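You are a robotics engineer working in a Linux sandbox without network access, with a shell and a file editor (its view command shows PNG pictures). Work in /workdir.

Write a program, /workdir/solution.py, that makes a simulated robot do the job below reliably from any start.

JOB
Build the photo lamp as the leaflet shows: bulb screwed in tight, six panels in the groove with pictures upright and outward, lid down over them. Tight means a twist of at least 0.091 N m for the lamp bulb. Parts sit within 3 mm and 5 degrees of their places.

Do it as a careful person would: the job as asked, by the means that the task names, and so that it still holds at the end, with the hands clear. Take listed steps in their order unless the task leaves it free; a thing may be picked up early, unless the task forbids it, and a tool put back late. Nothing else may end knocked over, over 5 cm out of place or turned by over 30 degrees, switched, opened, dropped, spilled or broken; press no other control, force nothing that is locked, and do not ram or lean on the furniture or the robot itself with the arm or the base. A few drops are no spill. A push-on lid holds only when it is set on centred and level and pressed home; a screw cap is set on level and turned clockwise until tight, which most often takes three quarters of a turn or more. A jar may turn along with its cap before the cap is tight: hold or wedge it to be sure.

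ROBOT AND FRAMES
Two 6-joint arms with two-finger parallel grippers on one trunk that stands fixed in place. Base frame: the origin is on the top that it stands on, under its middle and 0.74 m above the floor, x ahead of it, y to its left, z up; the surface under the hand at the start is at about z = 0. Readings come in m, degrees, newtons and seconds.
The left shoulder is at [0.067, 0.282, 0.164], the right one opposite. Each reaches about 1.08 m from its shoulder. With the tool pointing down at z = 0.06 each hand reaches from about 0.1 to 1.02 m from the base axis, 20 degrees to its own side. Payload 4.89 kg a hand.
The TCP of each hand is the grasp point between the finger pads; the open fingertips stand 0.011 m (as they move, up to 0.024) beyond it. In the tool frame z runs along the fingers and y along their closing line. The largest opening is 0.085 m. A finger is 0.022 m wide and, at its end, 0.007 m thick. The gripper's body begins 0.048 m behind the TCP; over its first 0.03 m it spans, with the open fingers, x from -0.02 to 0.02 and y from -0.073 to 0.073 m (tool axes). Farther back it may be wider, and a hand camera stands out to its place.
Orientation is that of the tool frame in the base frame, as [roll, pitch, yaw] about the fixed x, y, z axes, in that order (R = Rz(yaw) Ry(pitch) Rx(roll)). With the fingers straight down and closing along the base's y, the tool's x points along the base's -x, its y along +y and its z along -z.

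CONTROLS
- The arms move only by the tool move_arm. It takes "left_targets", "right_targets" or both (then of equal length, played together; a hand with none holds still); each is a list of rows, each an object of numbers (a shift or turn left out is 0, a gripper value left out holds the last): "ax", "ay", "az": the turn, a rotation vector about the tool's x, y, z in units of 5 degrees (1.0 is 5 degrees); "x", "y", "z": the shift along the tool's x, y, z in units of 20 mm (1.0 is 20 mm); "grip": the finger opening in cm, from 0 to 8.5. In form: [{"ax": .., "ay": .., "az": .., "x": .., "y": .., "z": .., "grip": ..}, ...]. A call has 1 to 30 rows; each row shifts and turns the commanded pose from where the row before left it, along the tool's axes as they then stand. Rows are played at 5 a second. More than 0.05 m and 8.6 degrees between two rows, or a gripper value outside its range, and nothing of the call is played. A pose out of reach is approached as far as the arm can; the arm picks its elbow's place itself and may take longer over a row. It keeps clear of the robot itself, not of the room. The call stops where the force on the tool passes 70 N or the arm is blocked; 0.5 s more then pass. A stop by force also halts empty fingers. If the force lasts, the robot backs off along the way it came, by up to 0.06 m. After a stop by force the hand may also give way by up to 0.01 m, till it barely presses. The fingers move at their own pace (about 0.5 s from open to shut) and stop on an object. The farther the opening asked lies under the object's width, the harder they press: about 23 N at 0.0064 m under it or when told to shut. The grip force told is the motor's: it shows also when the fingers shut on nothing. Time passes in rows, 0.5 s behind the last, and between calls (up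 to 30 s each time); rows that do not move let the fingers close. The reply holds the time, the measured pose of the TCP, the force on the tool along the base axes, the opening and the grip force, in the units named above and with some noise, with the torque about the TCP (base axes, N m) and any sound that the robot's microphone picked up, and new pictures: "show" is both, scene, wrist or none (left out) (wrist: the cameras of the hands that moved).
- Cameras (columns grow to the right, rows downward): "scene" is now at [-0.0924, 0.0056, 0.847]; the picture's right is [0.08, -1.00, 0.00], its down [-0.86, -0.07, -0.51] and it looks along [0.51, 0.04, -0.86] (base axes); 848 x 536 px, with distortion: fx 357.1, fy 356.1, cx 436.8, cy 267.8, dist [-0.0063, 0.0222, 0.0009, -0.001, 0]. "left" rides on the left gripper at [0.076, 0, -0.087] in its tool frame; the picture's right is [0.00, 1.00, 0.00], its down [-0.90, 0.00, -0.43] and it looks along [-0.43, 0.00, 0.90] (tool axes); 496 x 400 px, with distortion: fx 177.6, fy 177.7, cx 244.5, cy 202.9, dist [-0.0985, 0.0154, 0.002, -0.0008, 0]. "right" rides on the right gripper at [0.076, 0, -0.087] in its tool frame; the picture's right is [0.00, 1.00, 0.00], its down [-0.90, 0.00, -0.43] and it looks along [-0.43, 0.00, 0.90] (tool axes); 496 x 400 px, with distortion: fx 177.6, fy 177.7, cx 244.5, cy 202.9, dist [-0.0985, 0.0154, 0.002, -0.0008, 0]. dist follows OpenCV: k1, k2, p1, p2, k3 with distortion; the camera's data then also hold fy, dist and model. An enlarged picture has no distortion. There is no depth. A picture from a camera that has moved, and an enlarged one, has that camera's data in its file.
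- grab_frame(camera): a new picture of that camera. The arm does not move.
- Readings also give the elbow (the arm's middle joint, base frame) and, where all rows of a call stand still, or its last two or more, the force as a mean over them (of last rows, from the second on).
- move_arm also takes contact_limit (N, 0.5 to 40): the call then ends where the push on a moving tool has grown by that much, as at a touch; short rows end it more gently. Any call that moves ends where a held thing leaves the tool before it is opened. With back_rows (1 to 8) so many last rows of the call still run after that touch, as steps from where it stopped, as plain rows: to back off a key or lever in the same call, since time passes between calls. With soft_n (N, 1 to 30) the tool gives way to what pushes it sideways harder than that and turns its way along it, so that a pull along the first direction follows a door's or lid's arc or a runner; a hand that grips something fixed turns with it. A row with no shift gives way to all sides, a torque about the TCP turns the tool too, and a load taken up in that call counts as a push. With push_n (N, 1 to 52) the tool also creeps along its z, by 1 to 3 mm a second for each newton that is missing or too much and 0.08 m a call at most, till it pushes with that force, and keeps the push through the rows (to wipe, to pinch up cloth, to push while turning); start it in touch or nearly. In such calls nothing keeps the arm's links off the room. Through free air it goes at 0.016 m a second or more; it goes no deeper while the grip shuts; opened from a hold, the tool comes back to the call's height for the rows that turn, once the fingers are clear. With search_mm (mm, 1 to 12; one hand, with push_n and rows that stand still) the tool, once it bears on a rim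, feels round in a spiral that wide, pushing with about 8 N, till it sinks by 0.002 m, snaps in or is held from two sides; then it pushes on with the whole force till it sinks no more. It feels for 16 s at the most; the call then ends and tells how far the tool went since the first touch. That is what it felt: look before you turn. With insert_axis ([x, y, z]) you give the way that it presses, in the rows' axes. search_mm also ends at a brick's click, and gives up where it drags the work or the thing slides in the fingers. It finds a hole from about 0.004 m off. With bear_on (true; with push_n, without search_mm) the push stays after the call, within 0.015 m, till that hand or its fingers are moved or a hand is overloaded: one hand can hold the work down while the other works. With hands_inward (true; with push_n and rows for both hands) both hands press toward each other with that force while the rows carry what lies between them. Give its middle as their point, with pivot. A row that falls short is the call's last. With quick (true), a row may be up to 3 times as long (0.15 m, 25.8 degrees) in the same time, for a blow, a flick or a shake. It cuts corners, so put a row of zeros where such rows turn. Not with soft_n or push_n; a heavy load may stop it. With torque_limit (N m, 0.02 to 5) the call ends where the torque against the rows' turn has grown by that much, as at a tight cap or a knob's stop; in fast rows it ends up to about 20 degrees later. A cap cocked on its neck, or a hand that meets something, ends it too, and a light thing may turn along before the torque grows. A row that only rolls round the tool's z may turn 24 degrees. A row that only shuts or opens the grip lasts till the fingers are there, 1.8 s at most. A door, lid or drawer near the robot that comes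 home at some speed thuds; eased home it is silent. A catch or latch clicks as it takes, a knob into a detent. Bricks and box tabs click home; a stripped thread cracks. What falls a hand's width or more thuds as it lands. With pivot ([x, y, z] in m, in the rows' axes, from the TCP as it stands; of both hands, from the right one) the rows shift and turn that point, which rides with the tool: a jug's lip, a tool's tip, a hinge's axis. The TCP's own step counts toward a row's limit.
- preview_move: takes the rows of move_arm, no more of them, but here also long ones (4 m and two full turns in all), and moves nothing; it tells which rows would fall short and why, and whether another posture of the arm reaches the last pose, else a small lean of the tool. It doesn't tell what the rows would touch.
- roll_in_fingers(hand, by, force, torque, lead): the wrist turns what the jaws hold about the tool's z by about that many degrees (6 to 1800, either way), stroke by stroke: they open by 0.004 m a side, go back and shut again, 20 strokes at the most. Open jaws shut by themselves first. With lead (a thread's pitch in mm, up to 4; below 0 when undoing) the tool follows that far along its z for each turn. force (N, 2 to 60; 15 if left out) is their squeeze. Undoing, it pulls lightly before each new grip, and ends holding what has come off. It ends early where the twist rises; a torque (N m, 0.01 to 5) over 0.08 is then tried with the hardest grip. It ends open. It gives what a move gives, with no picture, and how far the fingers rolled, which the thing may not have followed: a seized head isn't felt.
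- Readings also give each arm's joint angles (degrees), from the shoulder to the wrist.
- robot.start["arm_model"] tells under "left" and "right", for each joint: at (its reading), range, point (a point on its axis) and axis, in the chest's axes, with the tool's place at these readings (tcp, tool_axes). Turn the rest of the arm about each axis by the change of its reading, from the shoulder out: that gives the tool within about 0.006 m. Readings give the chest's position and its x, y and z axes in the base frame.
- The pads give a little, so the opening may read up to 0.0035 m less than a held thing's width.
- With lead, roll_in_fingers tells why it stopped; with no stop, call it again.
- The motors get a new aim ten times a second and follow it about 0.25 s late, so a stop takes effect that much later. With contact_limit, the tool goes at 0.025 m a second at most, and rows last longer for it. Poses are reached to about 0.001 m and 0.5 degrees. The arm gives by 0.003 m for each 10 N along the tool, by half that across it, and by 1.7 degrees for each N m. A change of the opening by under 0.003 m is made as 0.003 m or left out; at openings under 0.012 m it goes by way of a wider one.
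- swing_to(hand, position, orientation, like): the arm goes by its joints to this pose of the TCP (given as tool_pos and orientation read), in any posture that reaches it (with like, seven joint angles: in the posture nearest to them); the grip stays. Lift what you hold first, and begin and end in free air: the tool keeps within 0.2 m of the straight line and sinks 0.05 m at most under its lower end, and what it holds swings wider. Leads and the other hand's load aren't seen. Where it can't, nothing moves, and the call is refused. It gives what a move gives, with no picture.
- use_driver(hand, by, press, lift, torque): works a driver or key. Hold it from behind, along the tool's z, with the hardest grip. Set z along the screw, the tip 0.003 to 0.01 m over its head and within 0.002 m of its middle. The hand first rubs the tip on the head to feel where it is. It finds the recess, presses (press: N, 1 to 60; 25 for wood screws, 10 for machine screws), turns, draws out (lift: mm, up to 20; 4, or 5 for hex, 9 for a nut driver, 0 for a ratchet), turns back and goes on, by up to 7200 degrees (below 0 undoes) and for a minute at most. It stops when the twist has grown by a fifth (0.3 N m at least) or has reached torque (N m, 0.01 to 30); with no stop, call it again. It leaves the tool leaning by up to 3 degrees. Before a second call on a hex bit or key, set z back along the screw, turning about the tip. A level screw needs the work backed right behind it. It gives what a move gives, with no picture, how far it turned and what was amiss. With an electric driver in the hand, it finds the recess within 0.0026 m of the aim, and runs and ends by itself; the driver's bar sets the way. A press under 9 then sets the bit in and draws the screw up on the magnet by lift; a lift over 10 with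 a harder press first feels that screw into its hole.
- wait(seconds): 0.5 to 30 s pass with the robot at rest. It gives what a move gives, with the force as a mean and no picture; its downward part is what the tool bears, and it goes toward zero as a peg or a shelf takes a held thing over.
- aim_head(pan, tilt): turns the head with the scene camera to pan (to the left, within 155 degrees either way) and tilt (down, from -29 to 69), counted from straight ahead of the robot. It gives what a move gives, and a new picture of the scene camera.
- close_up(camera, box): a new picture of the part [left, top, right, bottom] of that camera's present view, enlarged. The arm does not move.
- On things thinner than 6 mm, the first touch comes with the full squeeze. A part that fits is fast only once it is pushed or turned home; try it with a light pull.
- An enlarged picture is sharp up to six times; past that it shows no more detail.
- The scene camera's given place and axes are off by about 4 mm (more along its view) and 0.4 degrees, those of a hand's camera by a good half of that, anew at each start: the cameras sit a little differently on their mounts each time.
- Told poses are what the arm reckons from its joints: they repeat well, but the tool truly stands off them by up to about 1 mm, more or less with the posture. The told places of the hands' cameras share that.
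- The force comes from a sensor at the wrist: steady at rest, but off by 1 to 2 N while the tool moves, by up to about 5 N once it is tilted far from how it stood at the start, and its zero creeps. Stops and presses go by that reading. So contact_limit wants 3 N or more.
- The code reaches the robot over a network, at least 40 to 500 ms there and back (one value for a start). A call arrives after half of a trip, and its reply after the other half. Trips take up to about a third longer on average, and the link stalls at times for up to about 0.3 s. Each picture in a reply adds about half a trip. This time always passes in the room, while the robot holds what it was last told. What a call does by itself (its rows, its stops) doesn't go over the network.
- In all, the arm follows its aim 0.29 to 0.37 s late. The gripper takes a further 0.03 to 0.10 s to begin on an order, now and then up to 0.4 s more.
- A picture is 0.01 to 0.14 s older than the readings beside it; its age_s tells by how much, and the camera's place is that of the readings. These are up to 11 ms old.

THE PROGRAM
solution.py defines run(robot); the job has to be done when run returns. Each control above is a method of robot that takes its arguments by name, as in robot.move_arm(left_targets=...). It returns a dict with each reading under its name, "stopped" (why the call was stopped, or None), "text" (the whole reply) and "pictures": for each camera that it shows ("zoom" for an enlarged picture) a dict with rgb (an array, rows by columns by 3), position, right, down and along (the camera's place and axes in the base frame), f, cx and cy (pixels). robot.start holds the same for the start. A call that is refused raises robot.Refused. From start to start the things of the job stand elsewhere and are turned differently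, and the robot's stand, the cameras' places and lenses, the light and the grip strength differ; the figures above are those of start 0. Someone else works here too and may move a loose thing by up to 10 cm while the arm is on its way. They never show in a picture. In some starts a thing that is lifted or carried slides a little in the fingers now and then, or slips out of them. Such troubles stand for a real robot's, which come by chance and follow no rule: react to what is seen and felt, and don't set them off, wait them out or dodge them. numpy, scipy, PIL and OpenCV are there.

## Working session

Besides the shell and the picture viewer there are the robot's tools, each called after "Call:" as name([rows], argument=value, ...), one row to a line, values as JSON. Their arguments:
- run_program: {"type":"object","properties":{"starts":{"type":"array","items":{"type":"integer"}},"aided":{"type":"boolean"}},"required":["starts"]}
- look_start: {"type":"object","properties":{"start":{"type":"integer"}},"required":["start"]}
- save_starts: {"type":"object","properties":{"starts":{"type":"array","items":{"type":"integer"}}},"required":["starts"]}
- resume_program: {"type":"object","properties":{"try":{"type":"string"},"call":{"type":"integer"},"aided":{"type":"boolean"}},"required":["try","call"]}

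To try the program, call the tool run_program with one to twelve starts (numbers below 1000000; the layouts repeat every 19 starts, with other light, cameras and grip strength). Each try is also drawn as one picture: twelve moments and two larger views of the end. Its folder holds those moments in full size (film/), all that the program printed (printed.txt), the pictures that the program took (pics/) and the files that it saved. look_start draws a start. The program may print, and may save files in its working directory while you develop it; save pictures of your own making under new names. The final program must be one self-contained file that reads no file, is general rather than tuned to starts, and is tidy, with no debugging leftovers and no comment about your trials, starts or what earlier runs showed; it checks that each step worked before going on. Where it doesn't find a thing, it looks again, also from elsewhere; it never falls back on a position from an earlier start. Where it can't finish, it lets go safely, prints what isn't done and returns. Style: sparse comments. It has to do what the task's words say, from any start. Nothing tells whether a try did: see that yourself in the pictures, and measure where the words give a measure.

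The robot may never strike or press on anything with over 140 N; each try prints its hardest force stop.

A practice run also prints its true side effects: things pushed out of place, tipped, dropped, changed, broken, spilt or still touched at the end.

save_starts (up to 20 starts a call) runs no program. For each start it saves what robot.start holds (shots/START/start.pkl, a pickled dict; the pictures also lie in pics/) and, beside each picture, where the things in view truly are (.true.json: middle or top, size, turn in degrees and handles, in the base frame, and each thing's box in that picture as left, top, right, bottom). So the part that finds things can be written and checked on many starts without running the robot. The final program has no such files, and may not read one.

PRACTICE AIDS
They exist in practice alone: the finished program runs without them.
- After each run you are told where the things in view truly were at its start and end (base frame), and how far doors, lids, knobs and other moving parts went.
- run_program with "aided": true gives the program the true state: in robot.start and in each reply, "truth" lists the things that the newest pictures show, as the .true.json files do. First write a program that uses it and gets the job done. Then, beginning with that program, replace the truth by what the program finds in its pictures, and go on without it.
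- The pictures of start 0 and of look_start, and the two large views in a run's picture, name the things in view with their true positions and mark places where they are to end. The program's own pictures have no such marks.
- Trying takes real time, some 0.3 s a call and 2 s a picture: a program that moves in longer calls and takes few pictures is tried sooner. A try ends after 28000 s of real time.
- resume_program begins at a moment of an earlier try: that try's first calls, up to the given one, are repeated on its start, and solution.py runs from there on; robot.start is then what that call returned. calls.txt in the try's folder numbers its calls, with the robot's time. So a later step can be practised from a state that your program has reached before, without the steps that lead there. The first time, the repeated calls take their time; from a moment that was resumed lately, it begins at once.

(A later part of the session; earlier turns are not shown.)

```bash
cd /workdir; ls; wc -l src/*; cat sum.sh lg.sh build.sh drop.py full.py
```

```text
R.npy
__pycache__
all.png
brief.sh
build.sh
common.py
dev.py
drop.py
exp.py
fal.py
fallen.pkl
fallen2.pkl
full.py
geo1.py
lg.sh
m1.png
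m2.png
m3.png
mont.py
pics
plan.py
runs
shots
solution.py
src
src_v1
src_v2
start0
sum.sh
t1.py
t10.py
t11.py
t12.py
t13.py
t2.py
t3.py
t4.py
t5.py
t6.py
t7.py
t8.py
t9.py
truth.txt
x0.npy
  321 src/10_core.py
  280 src/20_arm.py
  442 src/30_see.py
  251 src/40_bench.py
  218 src/50_bulb.py
  137 src/60_panels.py
  219 src/63_loose.py
   55 src/66_leans.py
  112 src/70_lid.py
   67 src/80_run.py
   42 src/90_dev.py
 2144 total
#!/bin/bash
# sum.sh run [starts] : troubles and key events
r=$(printf %03d $1); shift
for d in $( [ $# -gt 0 ] && for s in "$@"; do echo runs/${r}_start$s; done || ls -d runs/${r}_*); do echo "== $d"
awk '/^  #/{n=$1} /^(Trouble|CRASH|Not done|The lamp|REGRIP|BULB|LID CHECK|FALLEN|LOOSE|PLAN|DRAG|PASS)/{print n,$0} /^FAIL/{sub(/FAIL run /,"");print "   in",$0}' $d/out.txt | sed 's/  */ /g; s/\([0-9]\.[0-9][0-9][0-9]\)[0-9]*/\1/g' | cut -c1-170 | uniq -f1 -c | sed 's/^ *1 //; s/^ *//' | head -${N:-22}; done
#!/bin/bash
# lg.sh run start from to : log between call numbers
awk -v a=$3 -v b=$4 '/^  #/{n=substr($1,2)+0} n>=a&&n<=b' /workdir/runs/$(printf %03d $1)_start$2/out.txt | grep -v "^  look" | sed 's/stopped in row \([0-9]*\) ([a-z]* hand): the force on the tool changed.*/TOUCH\1/; s/stopped in row \([0-9]*\) ([a-z]* hand): /STOP\1 /; s/  */ /g; s/\[ /[/g; s/ \]/]/g; s/, /,/g; s/ t [0-9.]* / /; s/\([0-9]\.[0-9]\{4\}\)[0-9]*/\1/g' | cut -c1-${5:-190}
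#!/bin/bash
# build.sh exp.py [state.pkl]
cd /workdir; cat src/[1-8]*.py src/90_dev.py > solution.py
if [ -n "$2" ]; then python - "$2" >> solution.py <<'P'
import sys,pickle,base64,zlib
d,arms,n=pickle.load(open(sys.argv[1],'rb'))
for a in arms.values(): a['lens']['rgb']=a['lens']['rgb']*0
print('BLOB=',base64.b64encode(zlib.compress(pickle.dumps((d,arms,n)))))
P
fi
cat $1 >> solution.py; python -m py_compile solution.py
DROP={'left':None,'done':set()};WHAT={'panel':(0,2,4)}
_send=Arm.send
def send(self,rows,**o):
    b=NOW.get('b')
    if self.load in WHAT and any(len(r)>1 for r in rows):
        n=len(b.filled) if self.load=='panel' else 0;key=(self.load,n)
        if n in WHAT[self.load] and key not in DROP['done']:
            if DROP['left'] is None:
                DROP['rng']=DROP.get('rng') or np.random.default_rng(int(self.robot.start['pictures']['scene']['rgb'].sum())%100000)
                DROP['left']=DROP['rng'].integers(7,38)
            if DROP['left']<len(rows):
                i=DROP['left'];DROP['left']=None;DROP['done'].add(key)
                rows=[dict(r) for r in rows[:i+2]]+[{},{},{}];rows[i]['grip']=100*self.width+.8;rows[-1]['grip']=0
                _send(self,rows);_send(self,[{'grip':0}]);print('FALLEN',key,self.tool[:3,3]);return 'dropped'
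            DROP['left']-=len(rows)
    return _send(self,rows,**o)
Arm.send=send
_run,_next=run,next_step
def next_step(bench):
    NOW['b']=bench;r=_next(bench);checkpoint(bench,r[1]);return r
_back=draw_back
def draw_back(bench):
    print('FAIL',' '.join(l.strip().split(', in ')[-1] for l in traceback.format_exc().split('\n') if ', in ' in l))
    for a in (bench.left,bench.right):
        with suppress(Trouble): bench.look(a)
    _back(bench)
def run(robot):
    robot=Counted(robot)
    if 'BLOB' in globals():
        b=restore(robot,BLOB);globals()['Bench']=lambda r:b
    try: _run(robot)
    except Exception: print('CRASH',traceback.format_exc()[-1500:])
_run,_next=run,next_step
def next_step(bench):
    NOW['b']=bench;r=_next(bench);checkpoint(bench,r[1]);return r
_back=draw_back
def draw_back(bench):
    print('FAIL',' '.join(l.strip().split(', in ')[-1] for l in traceback.format_exc().split('\n') if ', in ' in l))
    for a in (bench.left,bench.right):
        with suppress(Trouble): bench.look(a)
    _back(bench)
def run(robot):
    robot=Counted(robot)
    if 'BLOB' in globals():
        b=restore(robot,BLOB);globals()['Bench']=lambda r:b
    try: _run(robot)
    except Exception: print('CRASH',traceback.format_exc()[-1500:])
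```

```bash
cd /workdir; cat src/10_core.py src/20_arm.py
```

```text
"""Builds the photo lamp: bulb, six panels, lid."""
import copy
from collections import Counter
from contextlib import suppress
from itertools import product

import cv2
import numpy as np
from scipy.ndimage import gaussian_filter1d, map_coordinates
from scipy.optimize import least_squares
from scipy.spatial.distance import cdist
from scipy.spatial.transform import Rotation

# Sizes of the parts, in metres. Hexagons are given by their apothem.
PLATE, PLATE_Z, RIM = 0.0535, 0.024, 0.0646
GROOVE, GROOVE_Z = 0.0559, 0.012
SOCKET_Z = 0.040
PANEL = np.array([0.0590, 0.004, 0.090])
BOARD_Z, HOLDER_Z = 0.009, 0.023
HOLDERS = [np.array([x, y, 0.0]) for y in (-0.05, 0.05) for x in (0.055, 0.0, -0.055)]
BULB_R, BULB_LENGTH, COLLAR, DOME, PITCH = 0.013, 0.066, 0.018, 0.053, 0.0028
BULB_HOME = 0.027
LID_TOP, KNOB_TOP, KNOB_R = 0.012, 0.034, 0.0125

X, Y, Z = np.eye(3)


class Trouble(Exception):
    """A step did not work."""


class Blocked(Trouble):
    """No pose or way could be planned; nothing has gone wrong with the things."""


# ---------------------------------------------------------------- geometry

def unit(v):
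    return v / np.linalg.norm(v, axis=-1, keepdims=True)


def turn(vector):
    return Rotation.from_rotvec(vector, degrees=True).as_matrix()


def turn_of(R):
    return Rotation.from_matrix(R).as_rotvec(degrees=True)


def pose(p=(0, 0, 0), R=np.eye(3)):
    T = np.eye(4)
    T[:3, :3], T[:3, 3] = R, p
    return T


def flat(x, y, yaw, z=0.0):
    return pose([x, y, z], turn(yaw * Z))


def nudge(T, step):
    """T shifted (m) and turned (degrees) in its own axes."""
    return T @ pose(step[:3], turn(step[3:6]))


def shifted(T, d):
    return pose(d) @ T


def backed(T, distance):
    return T @ pose(-distance * Z)


def apply(T, P):
    return np.asarray(P) @ T[:3, :3].T + T[:3, 3]


def inv(T):
    return np.linalg.inv(T)


def heading(v):
    return np.degrees(np.arctan2(v[1], v[0]))


def angle(a, b):
    return np.degrees(np.arccos(np.clip(unit(a) @ unit(b), -1, 1)))


def wrap(a, period=360.0):
    return (a + period / 2) % period - period / 2


def gap(A, B):
    """Distance and angle between two poses."""
    return np.linalg.norm(A[:3, 3] - B[:3, 3]), np.linalg.norm(turn_of(A[:3, :3].T @ B[:3, :3]))


def downward(p, yaw):
    """Tool pose with the fingers down; the camera is on the side opposite to the heading yaw."""
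    return pose(p, turn(yaw * Z) @ np.diag([-1.0, 1.0, -1.0]))


def corners(low, high):
    return np.array([[x, y, z] for x in (low[0], high[0]) for y in (low[1], high[1]) for z in (low[2], high[2])])


def segment(a, b, count, margin=0.08):
    """Points and tangents along a straight edge."""
    a, b = np.asarray(a, float), np.asarray(b, float)
    s = np.linspace(margin, 1 - margin, count)[:, None]
    return np.c_[a + s * (b - a), np.tile(unit(b - a), (count, 1))]


def hexagon(apothem, z):
    a = np.radians(60 * np.arange(6))
    return np.c_[np.cos(a), np.sin(a), 0 * a] * apothem / np.cos(np.pi / 6) + z * Z


def outline(points, count):
    return np.vstack([segment(a, b, count) for a, b in zip(points, np.roll(points, -1, 0))])


def circle(radius, z, count):
    a = np.linspace(0, 2 * np.pi, count, endpoint=False)
    return np.c_[radius * np.cos(a), radius * np.sin(a), z + 0 * a, -np.sin(a), np.cos(a), 0 * a]


def rectangle(a, b, z):
    return np.array([[a, b, z], [-a, b, z], [-a, -b, z], [a, -b, z]])


def grid(*ranges):
    return np.stack(np.meshgrid(*ranges, indexing="ij"), -1).reshape(-1, len(ranges))


def steps(limit, step):
    count = int(round(limit / step))
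    return step * np.arange(-count, count + 1)


def placed(T, edges):
    return np.c_[apply(T, edges[:, :3]), edges[:, 3:6] @ T[:3, :3].T]


def beads(a, b, radius):
    """Balls (x, y, z, radius) along a line."""
    a, b = np.asarray(a, float), np.asarray(b, float)
    s = np.linspace(0, 1, int(np.linalg.norm(b - a) / max(0.7 * radius, 0.012)) + 2)[:, None]
    return np.c_[a + s * (b - a), np.full(len(s), radius)]


def carried(T, balls):
    return np.c_[apply(T, balls[:, :3]), balls[:, 3]]


def distances(balls, others):
    """For each of the others, the gap to the nearest ball."""
    return (cdist(balls[:, :3], others[:, :3]) - balls[:, 3:]).min(0) - others[:, 3]


# ---------------------------------------------------------------- pictures

def brightness(rgb):
    return np.log(rgb.mean(-1) + 8)


def darkness(rgb):
    return -brightness(rgb)


def whiteness(rgb):
    return np.log(rgb[..., 2] + 8)


def woodiness(rgb):
    return np.log((rgb[..., 0] + 8) / (rgb[..., 2] + 8))


def slopes(image, blur, knee):
    """The gradient, with lengths that level off at 1 beyond `knee`."""
    image = cv2.GaussianBlur(image.astype(np.float32), (0, 0), blur)
    g = np.dstack([cv2.Sobel(image, cv2.CV_32F, 1, 0), cv2.Sobel(image, cv2.CV_32F, 0, 1)]) / 8
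    return g / (np.linalg.norm(g, axis=2, keepdims=True) + knee)


class View:
    """A picture with its camera. The hulls of the hand (`own`) and of things (`hidden`) cover what lies behind them."""

    def __init__(self, picture, mount=np.zeros(6), white=None):
        self.rgb = np.asarray(picture["rgb"], np.float32)
        self.size = np.array(self.rgb.shape[1::-1])
        axes = np.c_[picture["right"], picture["down"], picture["along"]]
        self.told = pose(picture["position"], Rotation.from_matrix(axes).as_matrix())
        self.focal = np.array([picture["f"], picture.get("fy", picture["f"])])
        self.centre = np.array([picture["cx"], picture["cy"]])
        self.dist, self.white = picture.get("dist"), white
        self.own, self.hidden = [], []
        self.remount(mount)

    def remount(self, mount):
        self.T = nudge(self.told, mount)
        self.eye = self.T[:3, 3]

    def through(self, channel):
        """The same view in one channel."""
        view = copy.copy(self)
        view.rgb = 100 * channel(cv2.GaussianBlur(self.rgb, (0, 0), 0.7))[..., None]
        return view

    def pixels(self, P):
        c = (np.asarray(P) - self.eye) @ self.T[:3, :3]
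        xy = c[..., :2] / np.maximum(c[..., 2:], 1e-3)
        if self.dist is not None:
            k1, k2, p1, p2, k3 = self.dist
            xy = np.clip(xy, -3, 3)
            x, y = xy[..., 0], xy[..., 1]
            r = x * x + y * y
            g = 1 + r * (k1 + r * (k2 + r * k3))
            xy = np.stack([x * g + 2 * p1 * x * y + p2 * (r + 2 * x * x),
                           y * g + 2 * p2 * x * y + p1 * (r + 2 * y * y)], -1)
        return xy * self.focal + self.centre

    def cover(self, hulls):
        mask = np.zeros(self.rgb.shape[:2], np.uint8)
        for hull in hulls:
            uv = np.clip(self.pixels(hull), -8000, 8000).round().astype(np.int32)
            cv2.fillConvexPoly(mask, cv2.convexHull(uv), 1)
        return mask

    def free(self):
        mask = cv2.dilate(self.cover(self.own + self.hidden), np.ones((5, 5), np.uint8)) == 0
        mask[:3], mask[-3:], mask[:, :3], mask[:, -3:] = False, False, False, False
        return mask

    def sees(self, P):
        uv = np.clip(self.pixels(P).round(), 0, self.size - 1).astype(int)
        return self.free()[uv[..., 1], uv[..., 0]]

    def sample(self, uv, image=None):
        image = self.rgb if image is None else image
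        at = [uv[..., 1], uv[..., 0]]
        return np.stack([map_coordinates(image[..., k], at, order=1, mode="nearest")
                         for k in range(image.shape[2])], -1)

    def colours(self, P):
        return self.sample(self.pixels(P))

    def plan(self, middle, half, step):
        """The level plane through `middle` seen from above: colours, visibility and places."""
        a, b = (np.arange(-h, h + step / 2, step) for h in np.broadcast_to(half, 2))
        P = np.stack(np.broadcast_arrays(a[None, :], b[:, None], 0.0), -1) + middle
        uv = self.pixels(P).astype(np.float32)
        scale = step * self.focal[0] / np.linalg.norm(middle - self.eye)
        image = cv2.GaussianBlur(self.rgb, (0, 0), max(0.4 * scale, 0.5))
        return cv2.remap(image, uv[..., 0], uv[..., 1], cv2.INTER_LINEAR, borderMode=cv2.BORDER_REPLICATE), self.sees(P), P

    def best_shift(self, shapes, shifts, channel, blur):
        """Tries each wire shape at each shift on the gradient of a channel: (score, shape's index, shift)."""
        field = slopes(channel(self.rgb), blur, 0.03 / blur) * self.free()[..., None]
        best = (-1.0, 0, shifts[0])
        for k, edges in enumerate(shapes):
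            P = edges[None, :, :3] + shifts[:, None]
            uv = self.pixels(P)
            along = unit(self.pixels(P + 1e-4 * edges[:, 3:6]) - uv + 1e-9)
            u, v = np.moveaxis(np.clip(uv.round(), 0, self.size - 1).astype(int), -1, 0)
            score = (field[v, u, 0] * along[..., 1] - field[v, u, 1] * along[..., 0]).mean(1)
            if score.max() > best[0]:
                best = (score.max(), k, shifts[score.argmax()])
        return best

    def edges(self, edges, signs, reach):
        """Finds the strongest edge across each model edge point, within `reach` pixels.

        Sign 1 wants the side left of the tangent brighter, -1 darker, 0 takes any change of colour."""
        uv = self.pixels(edges[:, :3])
        along = unit(self.pixels(edges[:, :3] + 1e-4 * edges[:, 3:6]) - uv + 1e-9)
        across = np.c_[along[:, 1], -along[:, 0]]
        s = np.arange(-reach - 2, reach + 2.01, 0.5)
        line = uv[:, None] + s[None, :, None] * across[:, None]
        profile = sum(self.sample(line + k * along[:, None]) for k in (-1.5, 0, 1.5)) / 3
        slope = 2 * gaussian_filter1d(profile, 1.8, axis=1, order=1, mode="nearest")
        signs = np.broadcast_to(signs, len(edges))[:, None]
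        strength = np.where(signs == 0, np.sqrt((slope ** 2).mean(2)), signs * slope.mean(2))
        k = (strength[:, 4:-4] * (1 - 0.4 * (s[4:-4] / reach) ** 2)).argmax(1) + 4
        rows = np.arange(len(k))
        a, b, c = strength[rows, k - 1], strength[rows, k], strength[rows, k + 1]
        offset = s[k] + 0.5 * np.clip(0.5 * (a - c) / np.minimum(a - 2 * b + c, -1e-6), -1, 1)
        seen = self.sees(edges[:, :3])
        found = seen & (b > 0.8 + 0.015 * profile[rows, k].mean(1))
        return uv + offset[:, None] * across, across, found, seen


class Fit:
    """Least squares of a wire model on the edges of some views.

    model(x, view) gives edge points with tangents, and their signs; `slack` is how far x may stray from zero."""

    def __init__(self, views, model, slack, reaches=(8, 4, 2)):
        slack = np.asarray(slack, float)
        scaled = np.zeros(len(slack))
        for reach in reaches:
            hits = [view.edges(*model(scaled * slack, view), reach) for view in views]

            def misses(s):
                return [((view.pixels(model(s * slack, view)[0][:, :3]) - uv) * across).sum(1)[found]
                        for view, (uv, across, found, _) in zip(views, hits)]

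            def residuals(s):
                r = np.concatenate(misses(s)) / (0.2 * reach)
                return np.r_[np.sign(r) * np.sqrt(np.log1p(r * r)), s]

            scaled = least_squares(residuals, scaled, max_nfev=15, ftol=1e-4).x
        self.x = scaled * slack
        self.seen = [hit[3] for hit in hits]
        self.good = [hit[2].copy() for hit in hits]
        for good, miss in zip(self.good, misses(scaled)):
            good[good] = np.abs(miss) < 1.0
        self.count = sum(good.sum() for good in self.good)
        self.share = self.count / max(sum(seen.sum() for seen in self.seen), 1)


# ---------------------------------------------------------------- arms

CAMERA = pose([0.0757, 0, -0.087], turn(-25.48 * Y) @ turn(90 * Z))

HAND = np.vstack([beads(-0.242 * Z, -0.10 * Z, 0.045), beads([0, -0.054, -0.066], [0, 0.054, -0.066], 0.022),
                  beads([0.04, 0, -0.11], [0.078, 0, -0.09], 0.028)])
FINGERS = beads([0, -0.04, -0.005], [0, 0.04, -0.005], 0.025)
LINK_RADII = 0.06, 0.065, 0.05, 0.05, 0.05
FARTHEST = 0.61
SPARE = 0.013


def fingertip(width):
    """How far the fingertips stand beyond the TCP."""
    return 0.0245 - 0.0135 * (width / 0.085) ** 2


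def finger_hulls(width):
    """Convex pieces of the gripper, in tool axes."""
    tip, half = fingertip(width), width / 2
    pieces = [corners([-0.02, -0.073, -0.078], [0.02, 0.073, -0.048])]
    for side in (1, -1):
        pad = corners([-0.012, half, tip - 0.04], [0.012, half + 0.009, tip + 0.001])
        link = np.vstack([corners([-0.016, half + 0.005, tip - 0.04], [0.016, half + 0.022, tip - 0.018]),
                          corners([-0.02, 0.012, -0.07], [0.02, 0.05 + 0.6 * half, -0.05])])
        pieces += [pad * [1, side, 1], link * [1, side, 1]]
    return pieces


def finger_room(T, points, shut, opened):
    """The gap between these points and the fingers on their way in along z, and from open to shut."""
    x, y, z = apply(inv(T), points).T
    tip = fingertip(shut)
    wide = np.interp(z, [-0.048, tip - 0.025, tip - 0.018], [0.02, 0.016, 0.011])
    outer = np.interp(z, [-0.063, -0.0265, tip - 0.025, tip], [0.073, *(opened / 2 + np.array([0.032, 0.012, 0.008]))])
    inner = np.interp(z, [-0.048, -0.02], [-0.01, shut / 2])
    return np.max([np.abs(x) - wide, np.abs(y) - outer, inner - np.abs(y), z - tip], axis=0).min()


def route(A, B, spin=0.0, step=0.04, swing=8.0):
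    """Poses on the straight way from A to B, with `spin` more degrees about the tool's z."""
    normal = np.cross(A[:3, 2], B[:3, 2])
    lean = angle(A[:3, 2], B[:3, 2]) * unit(normal + 1e-12)
    roll = heading((turn(lean) @ A[:3, :3]).T @ B[:3, 0]) + spin
    shift = B[:3, 3] - A[:3, 3]
    count = int(np.ceil(max(np.linalg.norm(shift) / step, np.hypot(np.linalg.norm(lean), roll) / swing, 1) - 1e-9))
    return [pose(A[:3, 3] + s * shift, turn(s * lean) @ A[:3, :3] @ turn(s * roll * Z))
            for s in np.arange(1, count + 1) / count]


def rows_of(start, poses):
    rows = []
    for A, B in zip([start] + poses, poses):
        D = inv(A) @ B
        values = np.r_[D[:3, 3] / 0.02, turn_of(D[:3, :3]) / 5]
        rows.append(dict(zip(("x", "y", "z", "ax", "ay", "az"), map(float, values))))
    return rows


class Arm:
    def __init__(self, robot, name, readings):
        self.robot, self.name, self.readings = robot, name, readings
        self.side = 1 if name == "left" else -1
        chest = np.array(readings["chest position"])
        self.root = chest + robot.start["arm_model"][name]["point"][0]
        self.lens = robot.start["pictures"][name]
        self.mount = np.zeros(6)
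        self.white = None
        self.load = self.held = self.thickness = None
        self.refused = []
        self.bias = np.eye(4)
        self.aim = self.tool

    def read(self, what):
        return self.readings[f"{self.name}_{what}"]

    @property
    def tool(self):
        """The told pose, corrected so that it agrees with the hand's last picture."""
        R = Rotation.from_euler("xyz", self.read("orientation"), degrees=True).as_matrix()
        return self.bias @ pose(self.read("tool_pos"), R)

    @property
    def calibrated(self):
        return self.white is not None

    @property
    def width(self):
        return self.read("grip_width")

    def solve(self, T):
        """Joint angles (base, shoulder, elbow, pitch, bend, roll) and link points for a tool pose, or None."""
        mirror = np.array([1, -self.side, 1])
        z, x = T[:3, 2] * mirror, T[:3, 0] * mirror
        wrist = (T[:3, 3] - self.root) * mirror - 0.242 * z
        radius = np.hypot(*wrist[:2])
        if radius < 0.14:
            return None
        base = heading(wrist) - np.degrees(np.arcsin(0.134 / radius))
        ahead, inward = turn(base * Z).T[:2]
        link = unit(np.cross(z, inward))
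        hub = wrist - 0.1 * link - 0.127 * inward
        length = np.hypot(hub @ ahead, hub[2])
        if not 0.13 < length < 0.81:
            return None
        elbow = np.degrees(np.arccos((length ** 2 - 0.425 ** 2 - 0.392 ** 2) / (2 * 0.425 * 0.392)))
        lift = np.arctan2(hub @ ahead, hub[2]) - np.arccos((length ** 2 + 0.425 ** 2 - 0.392 ** 2) / (2 * 0.425 * length))
        pitch = np.degrees(lift) + elbow + 90 - np.degrees(np.arctan2(link @ ahead, link[2]))
        roll = np.degrees(np.arctan2(np.cross(-link, x) @ z, -link @ x))
        joints = np.array([base, np.degrees(lift), elbow, wrap(pitch - 100) + 100, angle(z, inward), roll])
        knee = 0.425 * (np.sin(lift) * ahead + np.cos(lift) * Z)
        points = np.array([0.138 * inward, knee + 0.138 * inward, knee, hub, wrist - 0.1 * link, wrist])
        return joints, points * mirror + self.root

    def body(self, T):
        """Balls that fill the arm and the hand, without the fingers."""
        solution = self.solve(T)
        if solution is None:
            return carried(T, HAND)
        points = solution[1]
        links = [beads(a, b, radius) for a, b, radius in zip(points, points[1:], LINK_RADII)]
        return np.vstack([beads(self.root, 1.15 * points[0] - 0.15 * self.root, 0.075), *links, carried(T, HAND)])

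    def self_room(self, T, extra):
        """How far the hand and its load are from the zone that the controller keeps clear round the shoulder."""
        solution = self.solve(T)
        if solution is None:
            return 0.0
        shoulder, elbow = solution[1][:2]
        zone = np.vstack([beads(self.root * [1, 1, 0], self.root, 0.08), beads(shoulder, elbow, 0.082),
                          beads(self.root, 1.15 * shoulder - 0.15 * self.root, 0.08)])
        return distances(carried(T, np.vstack([HAND, FINGERS, extra])), zone).min()

    def room(self, T, obstacles, extra=np.zeros((0, 4))):
        """Distances to each obstacle, the arm's own shoulder, the bench and the wall; `extra` balls ride with the tool."""
        balls = np.vstack([self.body(T), carried(T, extra)])
        x, _, z, radius = balls.T
        return np.r_[distances(balls, obstacles), self.self_room(T, extra), (z - radius).min(), FARTHEST - (x + radius).max()]

    def reaches(self, T, spare=0.0):
        solution = self.solve(T)
        low, high = np.array([[-165, -92, 8, -60, 15, -172], [165, 108, 159, 268, 165, 172]])
        if any(np.all(np.less(gap(T, bad), (0.02, 8))) for bad in self.refused):
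            return False
        return solution is not None and bool(np.all((solution[0] > low + spare) & (solution[0] < high - spare)))

    def can_follow(self, start, poses):
        if not all(self.reaches(T) for T in poses):
            return False
        solutions = [solution[0] for solution in map(self.solve, [start] + poses) if solution]
        return len(solutions) < 2 or np.abs(np.diff(solutions, axis=0)).max() < 60

    def way(self, stops, **pace):
        """Poses through these stops that keep the joints in range, or None."""
        poses = []
        for A, B in zip(stops, stops[1:]):
            if len(stops) > 2 and np.allclose(A, B):
                continue
            legs = (route(A, B, spin, **pace) for spin in (0, 360, -360))
            leg = next((leg for leg in legs if self.can_follow(A, leg)), None)
            if leg is None:
                return None
            poses += leg
        return poses

    def send(self, rows, **options):
        try:
            self.readings.update(self.robot.move_arm(**{self.name + "_targets": rows}, **options))
        except self.robot.Refused as refusal:
            raise Trouble(f"the robot refused a move: {refusal}") from None
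        return self.readings["stopped"]

    def check_hold(self):
        if self.load is not None and self.width < 0.6 * self.thickness:
            name, self.load = self.load, None
            raise Trouble(f"the {name} slipped out of the fingers")

    def follow(self, poses, grip=None, **options):
        """Plays the poses; returns why the arm stopped, or None."""
        for k in range(0, len(poses), 30):
            part = poses[k:k + 30]
            rows = rows_of(self.aim, part)
            if grip is not None and k == 0:
                rows[0]["grip"] = 100 * grip
            stopped = self.send(rows, **options)
            short = not stopped and "out of reach" in self.readings["text"] and gap(self.tool, part[-1])[0] > 0.004
            self.aim = self.tool if stopped or short else part[-1]
            self.check_hold()
            if short:
                self.refused.append(part[-1])
                raise Trouble(f"the {self.name} arm fell short of its aim")
            if stopped:
                return stopped
        return None

    def play(self, poses, grip=None):
        stopped = self.follow(poses, grip)
        if stopped:
            raise Trouble(stopped)

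    def move(self, goal, grip=None, step=0.02):
        self.play(route(self.aim, goal, step=step), grip)

    def rebase(self):
        """In free air the tool is where it was told to be."""
        if gap(self.tool, self.aim)[0] > 0.002:
            self.aim = self.tool

    def settle(self, goal, step=0.02):
        """Moves to the goal, allowing for how far the tool now stands off its aim."""
        self.move(goal @ inv(self.tool) @ self.aim, step=step)

    def feel(self, goal, force=5.0, step=0.004):
        """Settles at the goal unless it touches something on the way; tells whether it did."""
        before = np.array(self.read("wrist_force"))
        stopped = self.follow(route(self.aim, goal @ inv(self.tool) @ self.aim, step=step), contact_limit=force)
        return stopped is not None or np.linalg.norm(self.read("wrist_force") - before) > 0.7 * force

    def search(self):
        """Presses down lightly and feels round for an opening."""
        self.send([{}] * 3, push_n=6, search_mm=3, insert_axis=[float(v) for v in -self.aim[2, :3]])
        self.aim = self.tool
        self.check_hold()

    def grip(self, width):
        self.send([{"grip": 100 * width}])

    def close_on(self, name, T, width):
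        """Shuts the fingers on a thing at T that should be this wide."""
        self.grip(0.0)
        if abs(self.width - width) > max(0.002, 0.15 * width):
            self.grip(min(width + 0.014, 0.085))
            raise Trouble(f"the fingers missed the {name}")
        self.load, self.held, self.thickness = name, inv(self.tool) @ T, width

    def let_go(self, opening):
        self.load = None
        self.grip(opening)

    def take_from(self, giver, G, width):
        """Grips what the other hand holds at G, where it is this wide; that hand lets go and draws back."""
        self.move(backed(giver.thing @ G, 0.035), width + SPARE)
        if self.feel(giver.thing @ G, 4.0) and gap(self.tool, giver.thing @ G)[0] > 0.003:
            raise Trouble(f"something is in the way of the fingers at the {giver.load}")
        self.close_on(giver.load, giver.thing, width)
        giver.let_go(giver.thickness + SPARE)
        giver.move(backed(giver.aim, 0.06), step=0.015)

    @property
    def thing(self):
        """The pose of what the fingers hold."""
        return self.tool @ self.held

    def slides(self):
        """Where it would be, had it slid towards the fingertips."""
        return [shifted(self.thing, d * self.tool[:3, 2]) for d in (0, 0.005, 0.01, 0.015)]

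    def look(self, points=None):
        """A picture of the hand's camera: whole, or enlarged so that it holds these points."""
        self.readings.update(self.robot.wait(seconds=0.5))
        self.check_hold()
        if points is None:
            picture = self.robot.grab_frame(camera=self.name)["pictures"][self.name]
        else:
            lens = View(self.lens)
            lens.told = self.tool @ CAMERA
            lens.remount(self.mount)
            uv = lens.pixels(points)
            low, high = np.clip([uv.min(0) - 4, uv.max(0) + 4], 0, lens.size)
            half = np.maximum((high - low) / 2, [42, 34])
            middle = np.clip((low + high) / 2, half, lens.size - half)
            box = [int(v) for v in np.r_[middle - half, middle + half]]
            picture = self.robot.close_up(camera=self.name, box=box)["pictures"]["zoom"]
        view = View(picture, self.mount, self.white)
        correction = view.told @ inv(CAMERA) @ inv(self.tool)
        self.bias, self.aim = correction @ self.bias, correction @ self.aim
        view.own = [apply(self.tool, hull) for hull in finger_hulls(self.width)]
        return view
```

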